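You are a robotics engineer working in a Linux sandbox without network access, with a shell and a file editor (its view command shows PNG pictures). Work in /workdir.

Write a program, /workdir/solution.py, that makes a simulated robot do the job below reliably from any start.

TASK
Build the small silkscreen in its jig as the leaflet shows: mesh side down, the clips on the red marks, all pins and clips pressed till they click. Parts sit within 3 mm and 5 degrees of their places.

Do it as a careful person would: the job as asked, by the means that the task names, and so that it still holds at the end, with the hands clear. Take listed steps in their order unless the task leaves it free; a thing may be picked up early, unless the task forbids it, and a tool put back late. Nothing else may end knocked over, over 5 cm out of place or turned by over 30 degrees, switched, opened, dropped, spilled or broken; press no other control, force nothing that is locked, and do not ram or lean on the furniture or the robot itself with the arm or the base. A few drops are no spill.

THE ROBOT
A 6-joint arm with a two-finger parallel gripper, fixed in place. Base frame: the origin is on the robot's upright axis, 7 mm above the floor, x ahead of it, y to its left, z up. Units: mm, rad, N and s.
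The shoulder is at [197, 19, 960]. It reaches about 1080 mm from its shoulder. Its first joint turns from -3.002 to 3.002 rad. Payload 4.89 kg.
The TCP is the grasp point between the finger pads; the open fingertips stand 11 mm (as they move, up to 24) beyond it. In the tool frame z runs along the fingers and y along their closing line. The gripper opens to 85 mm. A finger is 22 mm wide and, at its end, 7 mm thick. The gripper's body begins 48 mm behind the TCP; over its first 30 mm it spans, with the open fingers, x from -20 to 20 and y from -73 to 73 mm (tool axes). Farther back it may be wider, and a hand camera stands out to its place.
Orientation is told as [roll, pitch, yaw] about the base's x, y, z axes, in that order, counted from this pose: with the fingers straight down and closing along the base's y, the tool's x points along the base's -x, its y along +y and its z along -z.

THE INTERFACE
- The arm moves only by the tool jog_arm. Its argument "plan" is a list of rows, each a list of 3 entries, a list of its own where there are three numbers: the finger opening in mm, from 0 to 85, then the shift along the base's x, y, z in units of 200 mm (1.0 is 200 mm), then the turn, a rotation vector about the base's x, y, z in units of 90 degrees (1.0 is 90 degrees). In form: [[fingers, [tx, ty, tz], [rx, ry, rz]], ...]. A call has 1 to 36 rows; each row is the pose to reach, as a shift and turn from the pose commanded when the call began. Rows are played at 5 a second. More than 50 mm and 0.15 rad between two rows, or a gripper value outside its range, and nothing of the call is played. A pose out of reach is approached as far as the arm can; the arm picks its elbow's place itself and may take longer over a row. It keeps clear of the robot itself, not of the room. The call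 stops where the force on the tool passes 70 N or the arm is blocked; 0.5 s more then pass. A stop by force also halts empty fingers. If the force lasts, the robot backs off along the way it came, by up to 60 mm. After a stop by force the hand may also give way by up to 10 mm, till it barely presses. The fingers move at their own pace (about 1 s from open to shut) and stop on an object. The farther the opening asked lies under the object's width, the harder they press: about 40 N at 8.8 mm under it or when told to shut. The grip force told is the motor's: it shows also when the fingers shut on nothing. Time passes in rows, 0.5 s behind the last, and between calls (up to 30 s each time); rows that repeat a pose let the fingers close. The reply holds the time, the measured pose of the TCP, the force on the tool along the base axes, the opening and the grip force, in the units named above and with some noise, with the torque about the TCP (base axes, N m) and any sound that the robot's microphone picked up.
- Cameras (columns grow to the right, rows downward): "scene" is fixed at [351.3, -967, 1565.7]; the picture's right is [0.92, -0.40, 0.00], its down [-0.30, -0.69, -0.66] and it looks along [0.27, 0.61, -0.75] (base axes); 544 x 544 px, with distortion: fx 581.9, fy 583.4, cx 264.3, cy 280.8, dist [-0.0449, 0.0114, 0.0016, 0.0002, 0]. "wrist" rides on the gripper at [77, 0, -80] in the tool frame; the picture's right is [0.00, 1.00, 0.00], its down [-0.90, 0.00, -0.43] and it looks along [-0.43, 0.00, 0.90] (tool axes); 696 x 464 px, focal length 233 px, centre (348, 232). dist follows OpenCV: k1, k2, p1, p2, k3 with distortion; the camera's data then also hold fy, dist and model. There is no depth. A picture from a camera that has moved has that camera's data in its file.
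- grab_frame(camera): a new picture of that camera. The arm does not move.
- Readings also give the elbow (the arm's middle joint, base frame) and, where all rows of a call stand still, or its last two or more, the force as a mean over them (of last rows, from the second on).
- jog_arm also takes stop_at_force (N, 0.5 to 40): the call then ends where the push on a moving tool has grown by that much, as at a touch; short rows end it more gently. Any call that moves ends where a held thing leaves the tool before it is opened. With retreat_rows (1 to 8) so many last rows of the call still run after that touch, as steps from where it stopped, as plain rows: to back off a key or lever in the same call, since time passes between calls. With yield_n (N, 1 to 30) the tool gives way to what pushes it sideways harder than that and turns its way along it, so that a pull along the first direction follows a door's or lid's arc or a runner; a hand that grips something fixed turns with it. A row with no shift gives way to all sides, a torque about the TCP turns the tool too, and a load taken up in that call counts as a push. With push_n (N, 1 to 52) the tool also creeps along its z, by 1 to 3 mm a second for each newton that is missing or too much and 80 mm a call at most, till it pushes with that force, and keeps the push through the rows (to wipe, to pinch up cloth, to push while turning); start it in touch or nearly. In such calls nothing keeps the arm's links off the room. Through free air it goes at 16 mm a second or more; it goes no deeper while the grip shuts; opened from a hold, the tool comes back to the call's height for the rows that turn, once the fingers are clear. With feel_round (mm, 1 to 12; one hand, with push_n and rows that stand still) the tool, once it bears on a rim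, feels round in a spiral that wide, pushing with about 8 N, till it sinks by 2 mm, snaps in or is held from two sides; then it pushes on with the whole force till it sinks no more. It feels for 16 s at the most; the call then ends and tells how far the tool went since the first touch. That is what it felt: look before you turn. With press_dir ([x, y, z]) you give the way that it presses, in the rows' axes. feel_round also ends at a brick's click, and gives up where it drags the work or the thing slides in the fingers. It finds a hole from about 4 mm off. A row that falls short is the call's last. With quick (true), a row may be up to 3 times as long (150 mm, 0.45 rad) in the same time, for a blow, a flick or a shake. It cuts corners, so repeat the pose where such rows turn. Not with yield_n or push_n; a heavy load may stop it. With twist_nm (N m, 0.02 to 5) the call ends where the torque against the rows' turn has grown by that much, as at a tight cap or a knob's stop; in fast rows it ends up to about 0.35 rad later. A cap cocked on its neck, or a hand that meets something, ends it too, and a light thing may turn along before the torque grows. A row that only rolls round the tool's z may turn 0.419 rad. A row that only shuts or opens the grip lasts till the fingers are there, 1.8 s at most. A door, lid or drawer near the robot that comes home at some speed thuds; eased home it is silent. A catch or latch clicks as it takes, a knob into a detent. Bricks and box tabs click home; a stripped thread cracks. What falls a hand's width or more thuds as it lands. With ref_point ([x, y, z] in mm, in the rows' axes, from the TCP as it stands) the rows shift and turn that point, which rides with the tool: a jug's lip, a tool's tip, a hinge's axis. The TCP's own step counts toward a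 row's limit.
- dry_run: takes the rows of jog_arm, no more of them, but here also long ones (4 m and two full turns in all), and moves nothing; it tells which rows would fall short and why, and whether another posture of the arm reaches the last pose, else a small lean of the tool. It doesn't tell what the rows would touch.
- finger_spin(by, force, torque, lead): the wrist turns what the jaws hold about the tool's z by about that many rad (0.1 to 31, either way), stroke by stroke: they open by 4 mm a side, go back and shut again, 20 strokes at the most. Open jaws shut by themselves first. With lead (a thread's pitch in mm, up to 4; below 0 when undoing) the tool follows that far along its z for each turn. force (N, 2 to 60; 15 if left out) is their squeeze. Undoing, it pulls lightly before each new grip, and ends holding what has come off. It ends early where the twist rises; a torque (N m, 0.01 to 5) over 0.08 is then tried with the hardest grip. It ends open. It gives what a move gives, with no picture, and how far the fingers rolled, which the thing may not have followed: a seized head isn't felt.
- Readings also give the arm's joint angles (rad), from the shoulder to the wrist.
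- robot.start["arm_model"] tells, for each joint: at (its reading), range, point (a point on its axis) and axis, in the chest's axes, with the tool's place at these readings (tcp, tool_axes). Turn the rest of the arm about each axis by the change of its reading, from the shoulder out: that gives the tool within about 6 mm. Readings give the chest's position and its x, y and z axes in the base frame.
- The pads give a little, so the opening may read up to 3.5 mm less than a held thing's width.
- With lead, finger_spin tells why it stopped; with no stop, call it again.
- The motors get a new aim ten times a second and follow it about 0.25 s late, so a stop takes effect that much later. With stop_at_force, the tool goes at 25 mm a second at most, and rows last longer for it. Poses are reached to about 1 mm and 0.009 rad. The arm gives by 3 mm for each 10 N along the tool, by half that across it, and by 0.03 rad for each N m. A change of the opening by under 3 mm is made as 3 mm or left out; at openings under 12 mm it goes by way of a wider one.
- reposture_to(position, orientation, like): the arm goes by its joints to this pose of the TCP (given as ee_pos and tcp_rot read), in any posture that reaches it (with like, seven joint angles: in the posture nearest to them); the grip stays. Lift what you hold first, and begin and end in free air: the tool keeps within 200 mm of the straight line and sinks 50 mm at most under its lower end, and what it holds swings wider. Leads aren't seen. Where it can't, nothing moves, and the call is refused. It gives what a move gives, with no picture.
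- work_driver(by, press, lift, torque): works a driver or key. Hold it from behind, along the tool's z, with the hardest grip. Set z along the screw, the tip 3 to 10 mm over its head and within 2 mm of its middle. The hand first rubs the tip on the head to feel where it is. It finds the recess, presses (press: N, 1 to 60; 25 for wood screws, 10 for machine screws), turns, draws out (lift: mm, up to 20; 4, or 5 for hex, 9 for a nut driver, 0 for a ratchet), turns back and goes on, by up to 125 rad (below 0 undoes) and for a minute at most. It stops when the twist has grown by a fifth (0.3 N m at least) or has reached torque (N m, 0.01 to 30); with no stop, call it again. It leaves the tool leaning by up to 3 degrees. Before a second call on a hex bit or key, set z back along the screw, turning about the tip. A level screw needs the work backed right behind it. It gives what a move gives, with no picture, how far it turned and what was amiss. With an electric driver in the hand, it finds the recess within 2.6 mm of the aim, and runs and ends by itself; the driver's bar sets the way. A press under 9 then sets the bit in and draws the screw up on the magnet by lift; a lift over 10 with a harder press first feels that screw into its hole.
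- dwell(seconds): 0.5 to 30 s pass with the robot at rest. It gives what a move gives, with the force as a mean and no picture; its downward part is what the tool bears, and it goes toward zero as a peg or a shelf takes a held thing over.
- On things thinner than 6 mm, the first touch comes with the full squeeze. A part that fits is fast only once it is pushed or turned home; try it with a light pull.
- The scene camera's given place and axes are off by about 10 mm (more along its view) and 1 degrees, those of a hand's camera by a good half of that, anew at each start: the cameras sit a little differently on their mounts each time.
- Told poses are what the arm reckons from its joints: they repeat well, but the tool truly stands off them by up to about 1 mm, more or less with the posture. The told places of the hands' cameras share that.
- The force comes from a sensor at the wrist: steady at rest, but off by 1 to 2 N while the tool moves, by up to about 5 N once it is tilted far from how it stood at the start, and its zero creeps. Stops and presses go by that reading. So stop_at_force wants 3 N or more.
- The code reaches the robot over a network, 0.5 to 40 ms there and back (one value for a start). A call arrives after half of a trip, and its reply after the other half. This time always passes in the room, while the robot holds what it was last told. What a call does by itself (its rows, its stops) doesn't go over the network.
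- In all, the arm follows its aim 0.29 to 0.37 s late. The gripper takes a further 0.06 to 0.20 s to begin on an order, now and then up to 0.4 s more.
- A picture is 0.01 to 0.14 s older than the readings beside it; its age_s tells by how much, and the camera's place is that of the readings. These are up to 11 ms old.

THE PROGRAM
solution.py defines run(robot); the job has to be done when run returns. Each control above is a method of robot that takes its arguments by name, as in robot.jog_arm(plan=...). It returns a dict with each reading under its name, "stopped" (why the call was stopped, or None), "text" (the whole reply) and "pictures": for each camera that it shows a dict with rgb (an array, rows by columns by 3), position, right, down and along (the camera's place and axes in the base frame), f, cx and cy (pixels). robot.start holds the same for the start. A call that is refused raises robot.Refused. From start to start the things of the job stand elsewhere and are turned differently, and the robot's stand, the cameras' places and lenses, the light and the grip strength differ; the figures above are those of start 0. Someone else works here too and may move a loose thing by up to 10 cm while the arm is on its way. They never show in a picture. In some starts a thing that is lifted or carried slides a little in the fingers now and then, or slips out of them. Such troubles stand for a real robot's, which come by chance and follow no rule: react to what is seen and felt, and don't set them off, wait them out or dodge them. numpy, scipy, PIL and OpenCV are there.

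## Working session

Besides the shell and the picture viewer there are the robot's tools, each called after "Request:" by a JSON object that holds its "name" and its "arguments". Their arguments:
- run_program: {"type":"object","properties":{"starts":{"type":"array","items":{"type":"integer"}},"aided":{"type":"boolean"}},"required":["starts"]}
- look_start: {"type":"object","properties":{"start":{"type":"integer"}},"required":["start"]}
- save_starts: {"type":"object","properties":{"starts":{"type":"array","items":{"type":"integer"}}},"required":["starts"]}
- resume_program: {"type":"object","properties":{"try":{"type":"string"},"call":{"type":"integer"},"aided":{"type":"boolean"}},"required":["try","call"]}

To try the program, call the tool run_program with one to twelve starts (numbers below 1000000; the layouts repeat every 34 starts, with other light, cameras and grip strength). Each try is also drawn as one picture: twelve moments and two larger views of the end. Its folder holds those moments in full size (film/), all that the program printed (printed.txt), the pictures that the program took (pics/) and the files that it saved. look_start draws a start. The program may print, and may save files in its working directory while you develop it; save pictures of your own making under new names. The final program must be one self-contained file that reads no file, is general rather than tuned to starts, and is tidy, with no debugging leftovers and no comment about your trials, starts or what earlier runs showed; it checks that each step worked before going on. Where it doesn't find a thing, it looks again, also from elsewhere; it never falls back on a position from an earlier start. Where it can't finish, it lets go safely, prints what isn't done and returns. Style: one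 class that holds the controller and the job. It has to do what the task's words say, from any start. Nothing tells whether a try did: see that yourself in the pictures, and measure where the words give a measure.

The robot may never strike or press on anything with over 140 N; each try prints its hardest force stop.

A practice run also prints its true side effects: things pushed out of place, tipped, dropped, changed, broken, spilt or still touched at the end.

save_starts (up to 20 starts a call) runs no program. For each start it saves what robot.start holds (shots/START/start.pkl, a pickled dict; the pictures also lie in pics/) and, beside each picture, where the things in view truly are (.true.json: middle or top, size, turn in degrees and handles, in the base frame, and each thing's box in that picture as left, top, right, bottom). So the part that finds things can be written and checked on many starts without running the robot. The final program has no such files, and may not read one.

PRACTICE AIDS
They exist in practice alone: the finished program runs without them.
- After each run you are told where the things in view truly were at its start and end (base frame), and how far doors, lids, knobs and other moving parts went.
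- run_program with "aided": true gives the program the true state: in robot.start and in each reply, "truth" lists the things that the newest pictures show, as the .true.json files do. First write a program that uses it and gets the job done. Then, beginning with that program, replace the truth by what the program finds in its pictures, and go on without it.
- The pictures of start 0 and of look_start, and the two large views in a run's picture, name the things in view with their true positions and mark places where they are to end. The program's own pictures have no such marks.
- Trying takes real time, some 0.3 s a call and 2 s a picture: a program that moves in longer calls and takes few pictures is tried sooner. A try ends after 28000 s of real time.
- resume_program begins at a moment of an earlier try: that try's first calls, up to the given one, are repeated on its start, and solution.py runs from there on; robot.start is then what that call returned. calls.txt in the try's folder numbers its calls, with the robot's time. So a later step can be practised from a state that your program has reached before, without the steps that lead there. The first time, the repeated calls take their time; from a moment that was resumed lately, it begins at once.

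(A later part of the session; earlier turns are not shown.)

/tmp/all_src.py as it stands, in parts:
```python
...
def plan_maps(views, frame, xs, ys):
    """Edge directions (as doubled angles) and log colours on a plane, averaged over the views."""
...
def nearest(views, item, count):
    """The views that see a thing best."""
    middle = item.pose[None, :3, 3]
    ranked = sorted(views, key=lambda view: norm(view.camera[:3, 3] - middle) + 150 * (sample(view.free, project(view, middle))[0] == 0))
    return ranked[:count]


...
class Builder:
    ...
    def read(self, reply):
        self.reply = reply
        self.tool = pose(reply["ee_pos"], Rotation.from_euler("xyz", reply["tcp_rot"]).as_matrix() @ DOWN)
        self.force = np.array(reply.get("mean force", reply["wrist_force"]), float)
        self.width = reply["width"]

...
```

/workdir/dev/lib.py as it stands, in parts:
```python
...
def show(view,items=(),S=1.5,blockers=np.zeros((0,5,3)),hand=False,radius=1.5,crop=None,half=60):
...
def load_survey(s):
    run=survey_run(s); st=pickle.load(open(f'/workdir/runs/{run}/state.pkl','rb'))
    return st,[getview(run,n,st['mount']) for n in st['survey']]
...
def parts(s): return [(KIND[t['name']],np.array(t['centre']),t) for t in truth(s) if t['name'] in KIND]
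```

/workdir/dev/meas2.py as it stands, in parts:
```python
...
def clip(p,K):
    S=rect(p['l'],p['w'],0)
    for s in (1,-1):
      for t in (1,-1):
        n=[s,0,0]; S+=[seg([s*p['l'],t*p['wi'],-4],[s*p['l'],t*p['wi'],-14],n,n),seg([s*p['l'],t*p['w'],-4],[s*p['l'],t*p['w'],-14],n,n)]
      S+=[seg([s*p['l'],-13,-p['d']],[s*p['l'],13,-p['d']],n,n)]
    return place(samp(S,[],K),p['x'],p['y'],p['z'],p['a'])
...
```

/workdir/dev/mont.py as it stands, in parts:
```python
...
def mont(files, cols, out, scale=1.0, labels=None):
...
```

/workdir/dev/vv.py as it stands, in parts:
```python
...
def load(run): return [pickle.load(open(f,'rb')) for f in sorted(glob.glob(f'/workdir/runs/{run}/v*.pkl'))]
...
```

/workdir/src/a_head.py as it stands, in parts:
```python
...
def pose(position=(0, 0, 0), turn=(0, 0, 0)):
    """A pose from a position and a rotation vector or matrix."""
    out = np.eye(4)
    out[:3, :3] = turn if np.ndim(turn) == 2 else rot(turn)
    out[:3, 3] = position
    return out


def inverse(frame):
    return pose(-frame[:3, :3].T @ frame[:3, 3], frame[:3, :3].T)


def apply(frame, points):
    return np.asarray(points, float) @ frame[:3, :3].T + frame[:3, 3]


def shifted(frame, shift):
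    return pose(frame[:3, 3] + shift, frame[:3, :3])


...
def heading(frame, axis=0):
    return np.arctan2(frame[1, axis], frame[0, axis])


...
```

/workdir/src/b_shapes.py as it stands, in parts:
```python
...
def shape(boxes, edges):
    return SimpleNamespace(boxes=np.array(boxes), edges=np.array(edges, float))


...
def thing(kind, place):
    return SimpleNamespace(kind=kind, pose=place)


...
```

```bash
cd /workdir && cat src/e_detect.py src/k_motion.py src/l_look.py
```

```text
# ---- Finding parts ----

PIN_ON_TIP, PIN_ON_SIDE, PIN_ON_HEAD = pose((0, 0, 7.8), 1.326 * Y), pose((0, 0, 8.0), 1.6 * Y), pose((0, 0, HEAD_HEIGHT), np.pi * Y)
RESTS = {"rack": [pose()], "long bar": [pose()], "short bar": [pose()], "panel": [pose()], "clip": [pose()],
         "pin": [PIN_ON_TIP, PIN_ON_HEAD]}


def plan_maps(views, frame, xs, ys):
    """Edge directions (as doubled angles) and log colours on a plane, averaged over the views."""
    edges, colours, total = 0.0, 0.0, 1e-4
    for view in views:
        image, valid = rectify(view, view.tones, frame, xs, ys)
        eye = apply(inverse(frame), view.camera[:3, 3])
        square = (xs - eye[0]) ** 2 + (ys[:, None] - eye[1]) ** 2 + eye[2] ** 2
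        weight = (cv2.erode(valid.astype(np.uint8), np.ones((3, 3))) * (eye[2] * 250 / square) ** 2.5).astype(np.float32)[..., None]
        right, up = cv2.Sobel(image, -1, 1, 0, scale=0.25), cv2.Sobel(image, -1, 0, 1, scale=0.25)
        xx, xy, yy = ((a * b).sum(axis=2) for a, b in ((right, right), (right, up), (up, up)))
        edges = edges + weight * np.dstack([xx - yy, 2 * xy]) / (xx + yy + 0.8)[..., None]
        colours = colours + weight * np.log(np.maximum(image @ UNMIX, 3) ** 2)
        total = total + weight
    return SimpleNamespace(edges=cv2.GaussianBlur(edges / (total + 0.01), (0, 0), 0.7), colours=colours / total, xs=xs, ys=ys)


def top_outline(kind, rest):
    """The edge samples of a resting part that show from above, and the height where they lie."""
    edges = pin_outline(apply(inverse(rest), 300 * Z + X)) if kind == "pin" else SHAPES[kind].edges
    points, tangents, normals = apply(rest, edges[:, 0]), edges[:, 1] @ rest[:3, :3].T, edges[:, 2] @ rest[:3, :3].T
    keep = (normals[:, 2] > 0.9) & ((kind == "pin") | (points[:, 2] > points[:, 2].max() - 1))
    return points[keep], tangents[keep], 7.0 if kind == "pin" else float(np.round(points[keep, 2].max()))


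def pin_shading(maps, yaw):
    """How much each cell looks like a dark head with a brighter shaft lying opposite to yaw."""
    light, step = maps.colours.mean(axis=2), maps.xs[1] - maps.xs[0]

    def at(x, y, blur):
        shift = np.c_[np.eye(2), -(rot(Z * yaw) @ (x, y, 0))[:2] / step]
        return cv2.warpAffine(cv2.GaussianBlur(light, (0, 0), blur / step), shift, light.shape[::-1], borderMode=cv2.BORDER_REPLICATE)

    head, shaft = at(6, 0, 2.5), np.minimum(at(-6, 0, 1.2), at(-11, 0, 1.2))
    around = sum(np.clip(at(x, y, 1.5) - head, -0.3, 0.3) for x, y in ((6, 12), (6, -12), (16, 0)))
    return np.clip((shaft - head) / 0.5, 0, 1) * np.clip(0.5 + around / 1.2, 0, 1)


def candidates(maps, kind, rest, count, allowed):
    """The best places (x, y, yaw) for a resting part on the maps of a plane."""
    points, tangents, _ = top_outline(kind, rest)
    step, reach = maps.xs[1] - maps.xs[0], np.linalg.norm(points[:, :2], axis=1).max()
    half = int(reach / step) + 2
    padded = cv2.copyMakeBorder(maps.edges, half, half, half, half, cv2.BORDER_CONSTANT)
    period = np.pi if kind != "pin" else 0.0 if rest is PIN_ON_HEAD else 2 * np.pi
    best, best_yaw = np.zeros((2,) + allowed.shape, np.float32)
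    for yaw in np.linspace(0, period, int(period * reach / 3.6) + 1, endpoint=False):
        cells = np.round(points @ rot(Z * yaw).T / step).astype(int) + half
        doubled = 2 * (np.arctan2(tangents[:, 1], tangents[:, 0]) + yaw)
        kernel = np.zeros((2 * half + 1, 2 * half + 1, 2), np.float32)
        np.add.at(kernel, (cells[:, 1], cells[:, 0]), -np.c_[np.cos(doubled), np.sin(doubled)] / len(points))
        score = cv2.matchTemplate(padded, kernel, cv2.TM_CCORR) * allowed
        if rest is PIN_ON_TIP:
            score *= pin_shading(maps, yaw)
        best_yaw[score > best] = yaw
        best = np.maximum(best, score)
    rows, columns = np.nonzero((best >= cv2.dilate(best, np.ones((9, 9)))) & (best > 0.05))
    order = np.argsort(-best[rows, columns])[:count]
    return [(maps.xs[c], maps.ys[r], float(best_yaw[r, c]), best[r, c]) for r, c in zip(rows[order], columns[order])]


def nearest(views, item, count):
    """The views that see a thing best."""
    middle = item.pose[None, :3, 3]
    ranked = sorted(views, key=lambda view: norm(view.camera[:3, 3] - middle) + 150 * (sample(view.free, project(view, middle))[0] == 0))
    return ranked[:count]


def tint(item, points, views, blockers):
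    """The median log colour at points given in a thing's frame; None if they can't be seen."""
    points, found = apply(item.pose, points), []
    for view in views:
        pixels = project(view, points)
        seen = (sample(view.free, pixels) > 0) & ~hidden(view.camera[:3, 3], points, blockers)
        found += list(np.log(sample(view.rgb, pixels)[seen] + 5))
    return np.median(found, axis=0) if found else None


class Trouble(Exception):
    """A step didn't work out."""


class Builder:
    """The controller and the job."""

    def __init__(self, robot):
        self.robot = robot
        self.read(robot.start)
        self.aim, self.opening = self.tool, 85.0
        self.mount = np.eye(4)
        self.jig = self.rack = self.held = self.grip = None
        self.leaflets, self.loose, self.built = [], [], []

    # ---- Moving ----

    def read(self, reply):
        self.reply = reply
        self.tool = pose(reply["ee_pos"], Rotation.from_euler("xyz", reply["tcp_rot"]).as_matrix() @ DOWN)
        self.force = np.array(reply.get("mean force", reply["wrist_force"]), float)
        self.width = reply["width"]

    def play(self, poses, **options):
        """Runs through the poses, one a row. False if the arm was stopped or fell short."""
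        while poses:
            turns = np.cumsum([norm(rotvec(b @ inverse(a))) for a, b in zip([self.aim] + poses, poses[:36])])
            count = int((turns < 2.9).sum())
            twists = [difference(row, self.aim) for row in poses[:count]]
            plan = [[float(self.opening), (twist[:3] / 200).tolist(), (twist[3:] / (np.pi / 2)).tolist()] for twist in twists]
            self.read(self.robot.jog_arm(plan=plan, **options))
            self.aim, poses = poses[count - 1], poses[count:]
            off = difference(self.tool, self.aim)
            if self.reply["stopped"] or "push_n" in options or (norm(off[:3]) > 12 and not poses):
                self.aim = self.tool
                return False
        return True

    def go(self, *goals, step=47.0, **options):
        """Moves straight from goal to goal and comes to rest."""
        poses = [row for a, b in zip((self.aim,) + goals, goals) for row in between(a, b, step)]
        arrived = self.play(poses + poses[-1:], **options)
        if arrived and norm(self.force) < 2.5:
            off, slack = difference(self.tool, self.aim), np.repeat([0.75, 0.0065], 3)
            self.aim = nudged(self.aim, off - np.clip(off, -slack, slack))
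        return arrived

    def set_fingers(self, opening):
        self.opening = opening
        self.play([self.aim] * 2)

    def at_jig(self, x, y, z=0.0, yaw=0.0):
        return self.jig.pose @ pose((x, y, z), Z * yaw)

    def bench(self):
        return self.jig.pose[2, 3] - BOARD

    def obstacles(self, *without):
        """Boxes for all that stands in the way, but for the things named."""
        things = [item for item in [self.jig, self.rack] + self.loose + self.built if all(item is not other for other in without)]
        table = moved(self.jig.pose, [box((-2000, 2000), (-340, 900), (-300, -BOARD))])
        return np.concatenate([bulk(things), table, moved(np.eye(4), self.leaflets)])

    def room(self, tool, obstacles, load=True):
        """How far arm, hand and what it holds stay from the obstacles; very low if out of reach."""
        if not posture(tool).feasible:
            return -100.0
        boxes = [moved(tool, hand_boxes(max(self.opening, self.width))), arm_boxes(tool)]
        if self.held and load:
            boxes.append(moved(tool @ self.grip, SHAPES[self.held.kind].boxes))
        return gaps(np.concatenate(boxes), obstacles).min()

    def travel(self, goal, opening=None):
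        """Goes to a pose in free air by the lowest way that keeps clear of everything."""
        obstacles, start = self.obstacles(), self.aim
        self.opening = self.opening if opening is None else opening
        need = min(14.0, self.room(start, obstacles) - 1.5, self.room(goal, obstacles) - 1.5)
        front = self.at_jig(0, -130)[:3, 3]

        def raised(tool, height, inward):
            return shifted(tool, height * Z + inward * unit((front - tool[:3, 3]) * (1, 1, 0)))

        ways = [[goal]] + [[raised(start, *lift), raised(goal, *lift), goal]
                           for lift in ((25, 0), (50, 15), (90, 40), (60, 120), (140, 90))]
        halfway = tool_pose(front + 190 * Z, (lean_and_yaw(start)[1] + lean_and_yaw(goal)[1]) / 2)
        ways += [[raised(start, *lift), halfway, raised(goal, *lift), goal] for lift in ((40, 10), (90, 60))]
        best = (-np.inf, None)
        for way in ways:
            room = min(self.room(row, obstacles) for a, b in zip([start] + way, way) for row in between(a, b, 25.0))
            best = max(best, (room, way), key=lambda entry: entry[0])
            if room >= need:
                break
        if best[0] < min(need, 2.0):
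            raise Trouble("no free way")
        if not self.go(*best[1]):
            raise Trouble("stopped on the way")

    # ---- Looking ----

    def snap(self):
        picture = self.robot.grab_frame(camera="wrist")["pictures"]["wrist"]
        return make_view(picture, self.tool, self.width, self.mount)

    def look_at(self, point, distance, yaws, lean=np.zeros(3)):
        """Takes a picture of a point, leaning outward as far as the reach asks for."""
        obstacles, now = self.obstacles(), lean_and_yaw(self.aim)[1]
        outward = np.cross(unit((point - 60 * X) * (1, 1, 0)), Z)
        for extra in np.arange(0, 1.0, 0.14):
            tools = [tool_pose(point, yaw, lean + extra * outward) @ pose((0.14 * distance - 76, 0, 80 - distance)) for yaw in yaws]
            tools = [tool for tool in tools if self.room(tool, obstacles) > 15]
            if tools:
                self.travel(min(tools, key=lambda tool: abs(lean_and_yaw(tool)[1] - now)))
                return self.snap()
        return None

    def settle_on(self, place):
        """Takes a rough place for the jig, and until they are seen, usual places for rack and leaflets."""
        self.jig = thing("jig", place)
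        self.rack = thing("rack", self.at_jig(*RACK_AT, -BOARD))
        self.leaflets = [leaflet_box(self.at_jig(0, 130, -BOARD), 900)]

    def find_jig(self):
        """Spots the jig with the scene camera and pins it down with the hand's camera."""
        picture, home = self.robot.start["pictures"]["scene"], self.aim
        for swing in (0.7, -0.7, 1.3, -1.3, 0.0):
            score, place = spot_jig(make_view(picture), (BENCH_GUESS + 15) * Z, 1100, 4.0)
            if score > 0.1:
                self.settle_on(shifted(place, -5 * Z))
                view = self.look_at(self.at_jig(0, -15)[:3, 3], 290, [heading(place) + np.pi / 2])
                found = view and max((spot_jig(view, place[:3, 3] + rise * Z, 220, 2.5) for rise in (-14, 0, 14)), key=lambda entry: entry[0])
                if found and found[0] > 0.05:
                    self.jig.pose = shifted(found[1], -8 * Z)
                    fit(self.jig, [view], (8, 8, 15, 0.015, 0.015, 0.05), (9, 8, 6, 5, 4, 3, 2, 1.5))
                    if support(self.jig, [view]) > 0.45:
                        self.settle_on(pose(self.jig.pose[:3, 3], Z * heading(self.jig.pose)))
                        return view
                self.travel(home)
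            aside = pose(60 * X) @ pose(turn=Z * swing) @ pose(-60 * X) @ shifted(home, 60 * Z)
            if posture(aside).feasible:
                self.go(aside, stop_at_force=15)
            picture = self.robot.grab_frame(camera="scene")["pictures"]["scene"]
        raise Trouble("the jig was not found")

    def adjust(self, views, radii, height_spread):
        """Fits the jig's place and the camera's seat on the hand together."""
        spread = np.array([20, 20, height_spread, 1e-5, 1e-5, 0.1, 6, 6, 12, 0.015, 0.015, 0.015])
        start = self.jig.pose
        for radius in radii:
            matrix, vector = map(sum, zip(*[evidence(view, self.jig, radius, bulk(self.loose)) for view in views]))
            gone = np.r_[difference(self.jig.pose, start), difference(self.mount, np.eye(4))]
            change = np.linalg.solve(matrix + np.diag(spread ** -2), vector - gone * spread ** -2)
            self.jig.pose, self.mount = nudged(self.jig.pose, change[:6]), self.mount @ pose(change[6:9], change[9:])
            for view in views:
                view.camera = view.told @ self.mount

    def calibrate(self, first):
        """Learns the camera's seat from views of the jig all round, and the jig's height by touch."""
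        views = [first]
        for turn, distance, lean in ((0.8, 200, 0.0), (2.2, 180, 0.0), (-0.8, 190, 0.3), (-2.2, 170, 0.0)):
            yaw = posture(first.tool).swing + turn
            view = self.look_at(self.at_jig(0, -10)[:3, 3], distance, [yaw], lean * self.jig.pose[:3, 0])
            if view:
                views.append(view)
                self.adjust(views, (14, 12, 9, 7, 5, 3, 2)[len(views) > 2:], 20)
        for x in (0, -55, 55):
            touch = tool_pose(self.at_jig(x, -30, fingertip(0) - PAD_GIVE)[:3, 3], lean_and_yaw(self.aim)[1])
            self.travel(shifted(touch, 30 * Z), 0.0)
            self.set_fingers(0.0)
            touched = not self.go(shifted(touch, -20 * Z), step=4.0, stop_at_force=4)
            rise = self.tool[2, 3] - touch[2, 3]
            self.go(shifted(self.aim, 50 * Z))
            if touched and abs(rise) < 12:
                self.jig.pose = shifted(self.jig.pose, rise * Z)
                self.mount = shifted(self.mount, rise * first.told[2, :3])
                for view in views:
                    view.camera = view.told @ self.mount
                self.adjust(views, (4, 3, 2, 1.5, 1.5), 0.01)
                if support(self.jig, views) > 0.45:
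                    self.settle_on(self.jig.pose)
                    return views
        raise Trouble("the jig could not be measured")

    def survey(self, spots, distance=270):
        """Pictures of the bench from above some spots, given in the jig's frame."""
        self.opening = 85.0
        yaw = heading(self.jig.pose) + np.pi / 2
        views = [self.look_at(self.at_jig(x, y, -BOARD)[:3, 3], distance, [yaw]) for x, y in spots]
        return [view for view in views if view]
```

```bash
cd /workdir && cat dev/lib.py dev/log.py dev/x5.py dev/mk.sh; cat dev/t9.py
```

```text
import sys,glob,pickle,time,json,os
sys.path.insert(0,'/workdir/dev')
from mont import mont
_src=''.join(open(_f).read() for _f in sorted(glob.glob('/workdir/src/*.py'))); open('/tmp/all_src.py','w').write(_src); exec(compile(_src,'/tmp/all_src.py','exec'))
np.set_printoptions(precision=3,suppress=True,linewidth=170)
def oldviews(run):
    out=[]
    for f in sorted(glob.glob(f'/workdir/runs/{run}/v*.pkl')):
        r=pickle.load(open(f,'rb'))
        if r['pic']['rgb'].shape[1]==696: out.append(make_view(r['pic'],pose(r['p'],r['R']),r['g']))
    return out
def show(view,items=(),S=1.5,blockers=np.zeros((0,5,3)),hand=False,radius=1.5,crop=None,half=60):
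    im=((np.clip(view.rgb,0,255)[:,:,::-1]/255)**0.8*255).astype(np.uint8)
    if hand: im[view.free==0,0]=150
    o=np.zeros(2); size=(int(im.shape[1]*S),int(im.shape[0]*S))
    if crop is not None: o=project(view,np.array(crop,float))-half; size=(int(2*half*S),)*2
    im=cv2.warpAffine(im,np.array([[S,0,-o[0]*S],[0,S,-o[1]*S]]),size,flags=cv2.INTER_CUBIC)
    for it in items:
        s=trace(view,it,radius,blockers)
        if s is None: continue
        for u,m,g in zip(project(view,s.points),s.miss,s.strength):
            c=(0,255,0) if abs(m)<0.8 and g>0.4 else (255,0,255)
            cv2.circle(im,tuple(np.round((u-o)*S).astype(int).tolist()),1,c,-1)
    return im

def getview(run,n,mount=None):
    r=pickle.load(open(f'/workdir/runs/{run}/v{n:03d}.pkl','rb')); v=make_view(r['pic'],r['tool'],r['width'],r['mount'] if mount is None else mount); v.n=n; return v
def truth(s): return json.load(open(f'/workdir/shots/{s%34}/pics/000_scene.true.json'))['things']
def survey_run(s): return '%03d_start%d'%(10 if s<12 else 11 if s<23 else 12,s)
def load_survey(s):
    run=survey_run(s); st=pickle.load(open(f'/workdir/runs/{run}/state.pkl','rb'))
    return st,[getview(run,n,st['mount']) for n in st['survey']]
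KIND={'long frame bar':'long bar','short frame bar':'short bar','yellow mesh panel':'panel','corner pin':'pin','red frame clip':'clip'}
def parts(s): return [(KIND[t['name']],np.array(t['centre']),t) for t in truth(s) if t['name'] in KIND]


# ---- dev ----
import pickle as _pk, time as _tm
_count=[0]
_snap=Builder.snap
def _logsnap(self):
    picture=self.robot.grab_frame(camera="wrist")["pictures"]["wrist"]
    v=make_view(picture,self.tool,self.width,self.mount); v.n=_count[0]
    _pk.dump(dict(pic=picture,tool=self.tool,width=self.width,mount=self.mount,t=self.reply['t']),open('v%03d.pkl'%_count[0],'wb')); _count[0]+=1
    return v
Builder.snap=_logsnap
np.set_printoptions(precision=3,suppress=True,linewidth=170)
def run(robot):
    b=Builder(robot); t0=_tm.time()
    v=b.find_jig()
    views=b.calibrate(v)
    S=b.survey([(-100,40),(-300,40),(-200,-95),(-300,-210),(-100,-210),(0,-95),(100,-210),(290,-210),(200,-95),(290,40),(100,40)],245)
    b.adjust(views+S,(2,1.5,1.5),0.01); print(b.jig.pose[2,3].round(1),difference(b.mount,np.eye(4)),round(support(b.jig,S)[0],2),len(S))
    _pk.dump(dict(jig=b.jig.pose,mount=b.mount,cal=[v.n for v in views],survey=[v.n for v in S]),open('state.pkl','wb'))
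#!/bin/bash
cd /workdir; cat src/*.py "$@" > solution.py; python -c "import ast;ast.parse(open('solution.py').read())" && wc -l solution.py
exec(open('/workdir/dev/lib.py').read())
R=pickle.load(open('/tmp/R.pkl','rb'))
for kind in ('rack','panel','long bar','short bar','clip','pin'):
    T=[o for o in R if o['kind']==kind and o['err']<3]; Fa=[o for o in R if o['kind']==kind and o['err']>=3]
    C=np.array([[o['c'].mean(),o['c'][0]-o['c'][1],o['c'][1]-o['c'][2]] for o in T])
    print(kind,len(T),'q',np.percentile([o['q'] for o in T],[0,5,50]),'err',np.percentile([o['err'] for o in T],[50,95,100]),'false q',np.sort([o['q'] for o in Fa])[::-1][:8])
    print('   light,red,yellow',C.min(0),C.max(0))
for o in R:
    if o['kind']=='pin' and ((o['err']<3 and (o['q']<0.5 or o['shaft']<0.3)) or (o['err']>=3 and o['q']>0.4)): print(o['s'],'err %.1f q %.2f sc %.2f'%(o['err'],o['q'],o['sc']),o['c'],o['shaft'],np.degrees(np.arccos(o['pose'][2,2])).round())
```

```bash
cd /workdir && cat dev/t8.py; echo ------; cat dev/t7.py; echo -----; cat dev/mont.py; python - <<'E'
import json
t=json.load(open('/workdir/shots/0/pics/000_scene.true.json'))
for x in t['things']: print(x)
E
```

```text
exec(open('/workdir/dev/lib.py').read())
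from multiprocessing import Pool
cv2.setNumThreads(1)
PTS={'jig':[(x,y,0) for x in (-60,-20,20,60) for y in (-50,0,50)],'long bar':[(x,0,20) for x in range(-50,51,20)],'short bar':[(x,0,20) for x in range(-50,51,20)],'clip':[(x,y,14.7) for x in (-10,0,10) for y in (-5,5)],'panel':[(x,y,1) for x in (-40,0,40) for y in (-20,20)],'rack':[(x,0,16) for x in (-44,0,44)],'pin':[(0,0,4),(0,0,7)]}
def job(s):
    st,S=load_survey(s); xs,ys=np.arange(-470,440,1.5),np.arange(-320,230,1.5); F=shifted(st['jig'],-9*Z); maps={}; res=[]
    jig=thing('jig',st['jig']); known=[jig]; ref=tint(jig,PTS['jig'],S,NO_BOXES)
    for kind,n in (('rack',1),('panel',1),('long bar',2),('short bar',2),('clip',4),('pin',4)):
        rest=RESTS[kind][0]; h=top_outline(kind,rest)[2]
        if h not in maps: maps[h]=plan_maps(S,shifted(F,h*Z),xs,ys)
        opts=[]
        for x,y,yaw,sc in candidates(maps[h],kind,rest,20 if kind=='pin' else n+5,np.ones((len(ys),len(xs)),np.float32)):
            it=thing(kind,F@pose((x,y,0),Z*yaw)@rest); V=nearest(S,it,4); B=bulk(known)
            if gaps(bulk([it]),B).min()<-4: continue
            fit(it,V,(3,3,0.7,0.25,0.25,0.25) if kind=='pin' else (3,3,0.7,0.01,0.01,0.1),(4,3,3,2,2,1.5),B)
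            q=support(it,V,B); c=tint(it,PTS[kind],V,B); mid=apply(it.pose,{'pin':(0,0,-3.5),'clip':(0,0,7.3)}.get(kind,(0,0,10)))
            err=min([norm(mid-cc) for k,cc,_ in parts(s) if k==kind] or [norm(apply(inverse(F),it.pose[:3,3])[:2]-RACK_AT)])
            sh=tint(it,[(0,0,-7),(0,0,-12)],V,B) if kind=='pin' else None
            opts.append(dict(s=s,kind=kind,q=q,sc=sc,c=None if c is None else c-ref,err=err,pose=it.pose,shaft=None if sh is None or c is None else (sh-c).mean(),item=it))
        res+=opts
        known+=[o['item'] for o in opts if o['err']<3]
    return res
with Pool(2) as p: R=sum(p.map(job,range(34)),[])
pickle.dump(R,open('/tmp/R.pkl','wb'))
------
exec(open('/workdir/dev/lib.py').read())
from multiprocessing import Pool
cv2.setNumThreads(1)
def job(s):
    st,S=load_survey(s); xs,ys=np.arange(-470,440,1.5),np.arange(-320,230,1.5); F=shifted(st['jig'],-9*Z); out=f'{s:2d} '; t=time.time(); maps={}
    M=plan_maps(S,shifted(F,7*Z),xs,ys); kind='pin'
    for rest in RESTS['pin']:
        C=candidates(M,kind,rest,80,np.ones(M.edges.shape[:2],np.float32))
        r=[]
        for k,c,tt in parts(s):
            if k==kind and (tt['tilt']>170)==(rest is PIN_ON_HEAD):
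                l=apply(inverse(F),c); m=[i for i,q in enumerate(C) if np.hypot(q[0]-l[0],q[1]-l[1])<8]
                r.append(f'{m[0]}({C[m[0]][3]:.2f})' if m else 'MISS')
        out+=f'| {" ".join(r)} '
    return out+f'{time.time()-t:.1f}s'
with Pool(2) as p:
    for o in p.imap(job,range(34)): print(o)
-----
import sys, cv2, numpy as np
def mont(files, cols, out, scale=1.0, labels=None):
    ims=[cv2.imread(f) if isinstance(f,str) else f for f in files]
    ims=[cv2.resize(i,None,fx=scale,fy=scale,interpolation=cv2.INTER_AREA if scale<1 else cv2.INTER_CUBIC) for i in ims]
    h=max(i.shape[0] for i in ims); w=max(i.shape[1] for i in ims)
    rows=(len(ims)+cols-1)//cols
    M=np.zeros((rows*h,cols*w,3),np.uint8)
    for k,i in enumerate(ims):
        r,c=divmod(k,cols)
        M[r*h:r*h+i.shape[0],c*w:c*w+i.shape[1]]=i
        t=str(labels[k]) if labels is not None else str(k)
        cv2.putText(M,t,(c*w+3,r*h+16),0,0.55,(0,255,255),2)
    cv2.imwrite(out,M)
{'name': 'long frame bar', 'centre': [687.0, -241.0, 743.0], 'size': [210.0, 22.0, 20.0], 'yaw': -1.0, 'tilt': 0, 'foot_top_z': [733.0, 753.0], 'box': [224, 234, 327, 276]}
{'name': 'short frame bar', 'centre': [470.0, -180.0, 743.0], 'size': [160.0, 22.0, 20.0], 'yaw': -83.0, 'tilt': 0, 'foot_top_z': [733.0, 753.0], 'box': [138, 235, 183, 294]}
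{'name': 'long frame bar', 'centre': [541.0, -201.0, 743.0], 'size': [210.0, 22.0, 20.0], 'yaw': 96.0, 'tilt': 0, 'foot_top_z': [733.0, 753.0], 'box': [172, 228, 229, 303]}
{'name': 'short frame bar', 'centre': [724.0, -95.0, 743.0], 'size': [160.0, 22.0, 20.0], 'yaw': -162.0, 'tilt': 0, 'foot_top_z': [733.0, 753.0], 'box': [231, 181, 295, 223]}
{'name': 'yellow mesh panel', 'centre': [739.0, -644.0, 743.0], 'size': [164.0, 114.0, 20.0], 'yaw': -86.0, 'tilt': 0, 'foot_top_z': [733.0, 753.0], 'box': [351, 356, 477, 477]}
{'name': 'corner pin', 'centre': [493.0, -485.0, 740.0], 'size': [16.0, 16.0, 29.0], 'yaw': 90.0, 'tilt': 76, 'foot_top_z': [728.0, 752.0], 'box': [221, 381, 232, 398]}
{'name': 'corner pin', 'centre': [490.0, -292.0, 741.0], 'size': [16.0, 16.0, 29.0], 'yaw': 164.0, 'tilt': 91, 'foot_top_z': [733.0, 750.0], 'box': [180, 300, 197, 310]}
{'name': 'corner pin', 'centre': [634.0, -189.0, 740.0], 'size': [16.0, 16.0, 29.0], 'yaw': -22.0, 'tilt': 76, 'foot_top_z': [729.0, 751.0], 'box': [233, 240, 248, 249]}
{'name': 'corner pin', 'centre': [558.0, -518.0, 740.0], 'size': [16.0, 16.0, 29.0], 'yaw': 99.0, 'tilt': 76, 'foot_top_z': [729.0, 751.0], 'box': [268, 384, 282, 400]}
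{'name': 'red frame clip', 'centre': [509.0, -599.0, 741.0], 'size': [24.0, 36.0, 15.0], 'yaw': -42.0, 'tilt': 0, 'foot_top_z': [733.0, 748.0], 'box': [253, 430, 277, 459]}
{'name': 'red frame clip', 'centre': [578.0, -451.0, 741.0], 'size': [24.0, 36.0, 15.0], 'yaw': -140.0, 'tilt': 0, 'foot_top_z': [733.0, 748.0], 'box': [255, 343, 280, 366]}
{'name': 'red frame clip', 'centre': [541.0, -676.0, 741.0], 'size': [24.0, 36.0, 15.0], 'yaw': 50.0, 'tilt': 0, 'foot_top_z': [733.0, 748.0], 'box': [293, 469, 321, 494]}
{'name': 'red frame clip', 'centre': [621.0, -587.0, 741.0], 'size': [24.0, 36.0, 15.0], 'yaw': -82.0, 'tilt': 0, 'foot_top_z': [733.0, 748.0], 'box': [314, 399, 342, 425]}
```

View /workdir/start0/pics/000_scene.png

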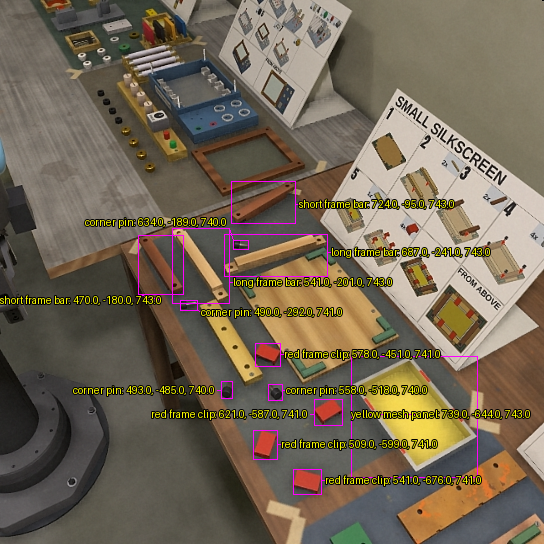

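```bash
cd /workdir && cat > dev/t10.py <<'E'
exec(open('/workdir/dev/lib.py').read())
from multiprocessing import Pool
cv2.setNumThreads(1)
def spot_leaflet(maps):
    light, step = maps.colours.min(axis=2), maps.xs[1] - maps.xs[0]
    best = (-np.inf, None)
    for yaw in np.radians(np.arange(-30, 30.1, 1.0)):
        turn = cv2.getRotationMatrix2D((light.shape[1] / 2, light.shape[0] / 2), np.degrees(yaw), 1.0)
        level = cv2.blur(cv2.warpAffine(light, turn, light.shape[::-1], borderMode=cv2.BORDER_REPLICATE), (1, 3))
        rise = np.clip(np.roll(level, -2, axis=0) - np.roll(level, 2, axis=0), -0.1, 0.3)[4:-4]
        score = cv2.blur(rise, (int(420 / step), 1), borderType=cv2.BORDER_CONSTANT)
        row, column = np.unravel_index(score.argmax(), score.shape)
        if score[row, column] > best[0]:
            x, y = cv2.invertAffineTransform(turn) @ (column, row + 4, 1) * step + (maps.xs[0], maps.ys[0])
            best = (score[row, column], pose((x, y, 0), Z * yaw))
    return best
def job(s):
    st,S=load_survey(s); xs,ys=np.arange(-470,470,1.5),np.arange(40,290,1.5); F=shifted(st['jig'],-9*Z)
    M=plan_maps(S,F,xs,ys); sc,P=spot_leaflet(M)
    im=np.clip((np.exp(M.colours)/255)**0.7*255,0,255).astype(np.uint8)[:,:,::-1].copy()
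    for x in (-210,0,210):
        p=(apply(P,(x,0,0))[:2]-(xs[0],ys[0]))/1.5; cv2.circle(im,tuple(p.round().astype(int).tolist()),5,(0,0,255),2)
    return im[::-1].copy(),f'{s} {sc:.2f} {P[0,3]:.0f} {P[1,3]:.0f} {np.degrees(heading(P)):.0f}'
with Pool(2) as p: R=p.map(job,range(34))
mont([r[0] for r in R],4,'/workdir/view/a.png',0.6,[r[1] for r in R])
E
python dev/t10.py
```

```text
(no output)
```

View /workdir/view/a.png

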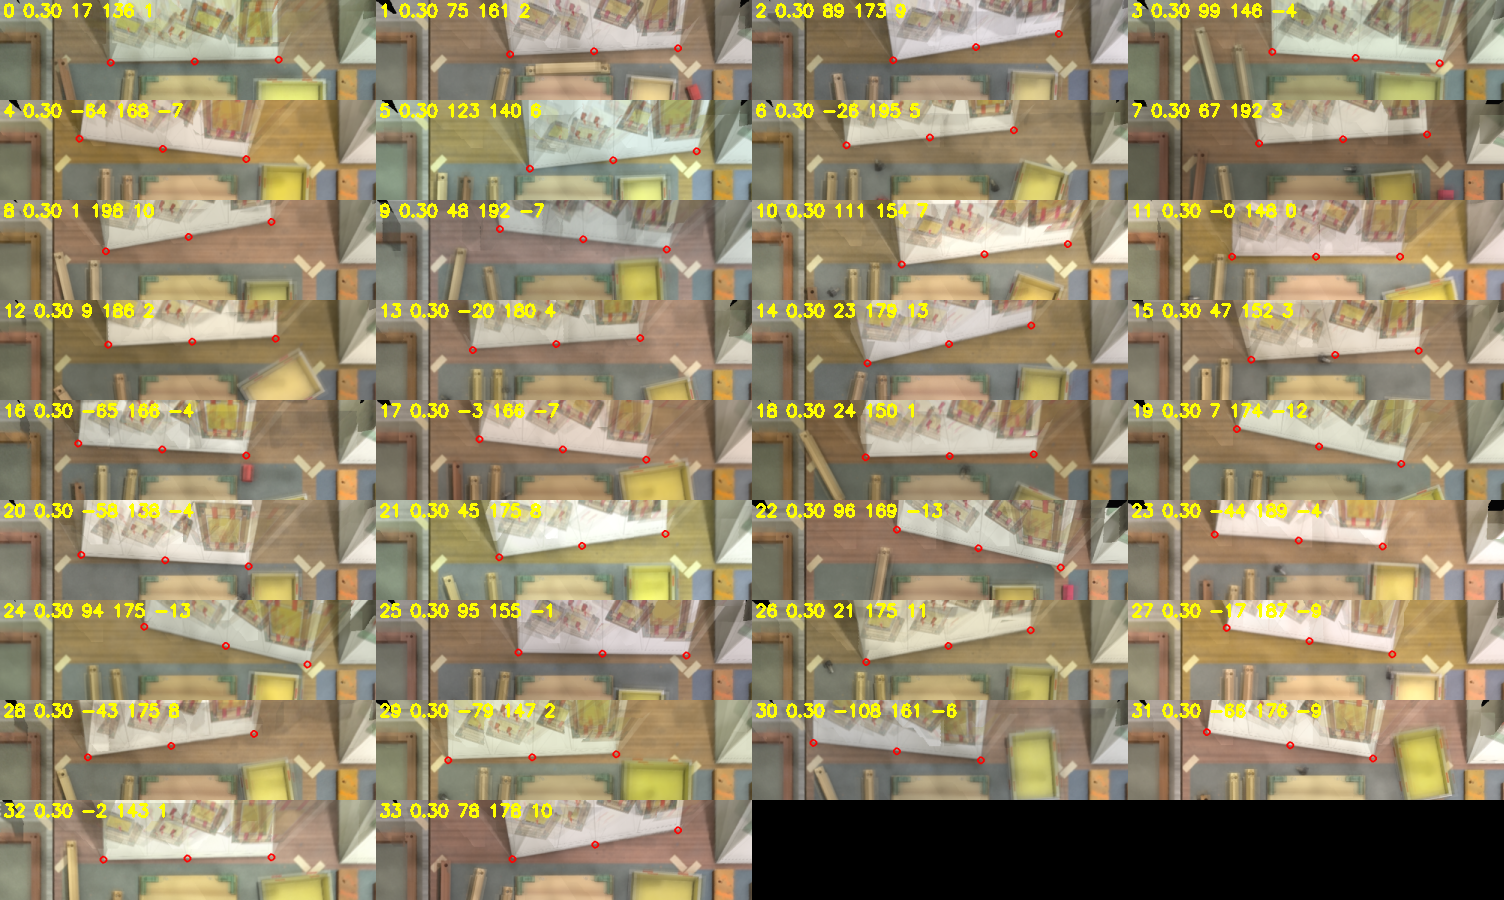

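```bash
cd /workdir && cat > dev/t11.py <<'E'
exec(open('/workdir/dev/lib.py').read())
ims=[];lab=[]
for s in (7,4,8,15,18,20,27):
    st,S=load_survey(s); F=shifted(st['jig'],-9*Z)
    for k,c,t in parts(s):
        if k=='pin' and t['tilt']>97:
            it=thing('pin',pose(c)); l=apply(inverse(F),c)
            for v in nearest(S,it,3):
                ims.append(show(v,[],4,crop=c,half=20)); lab.append(f"{s} {t['tilt']} {l[0]:.0f},{l[1]:.0f}")
mont(ims,9,'/workdir/view/a.png',1,lab)
E
python dev/t11.py
```

```text
(no output)
```

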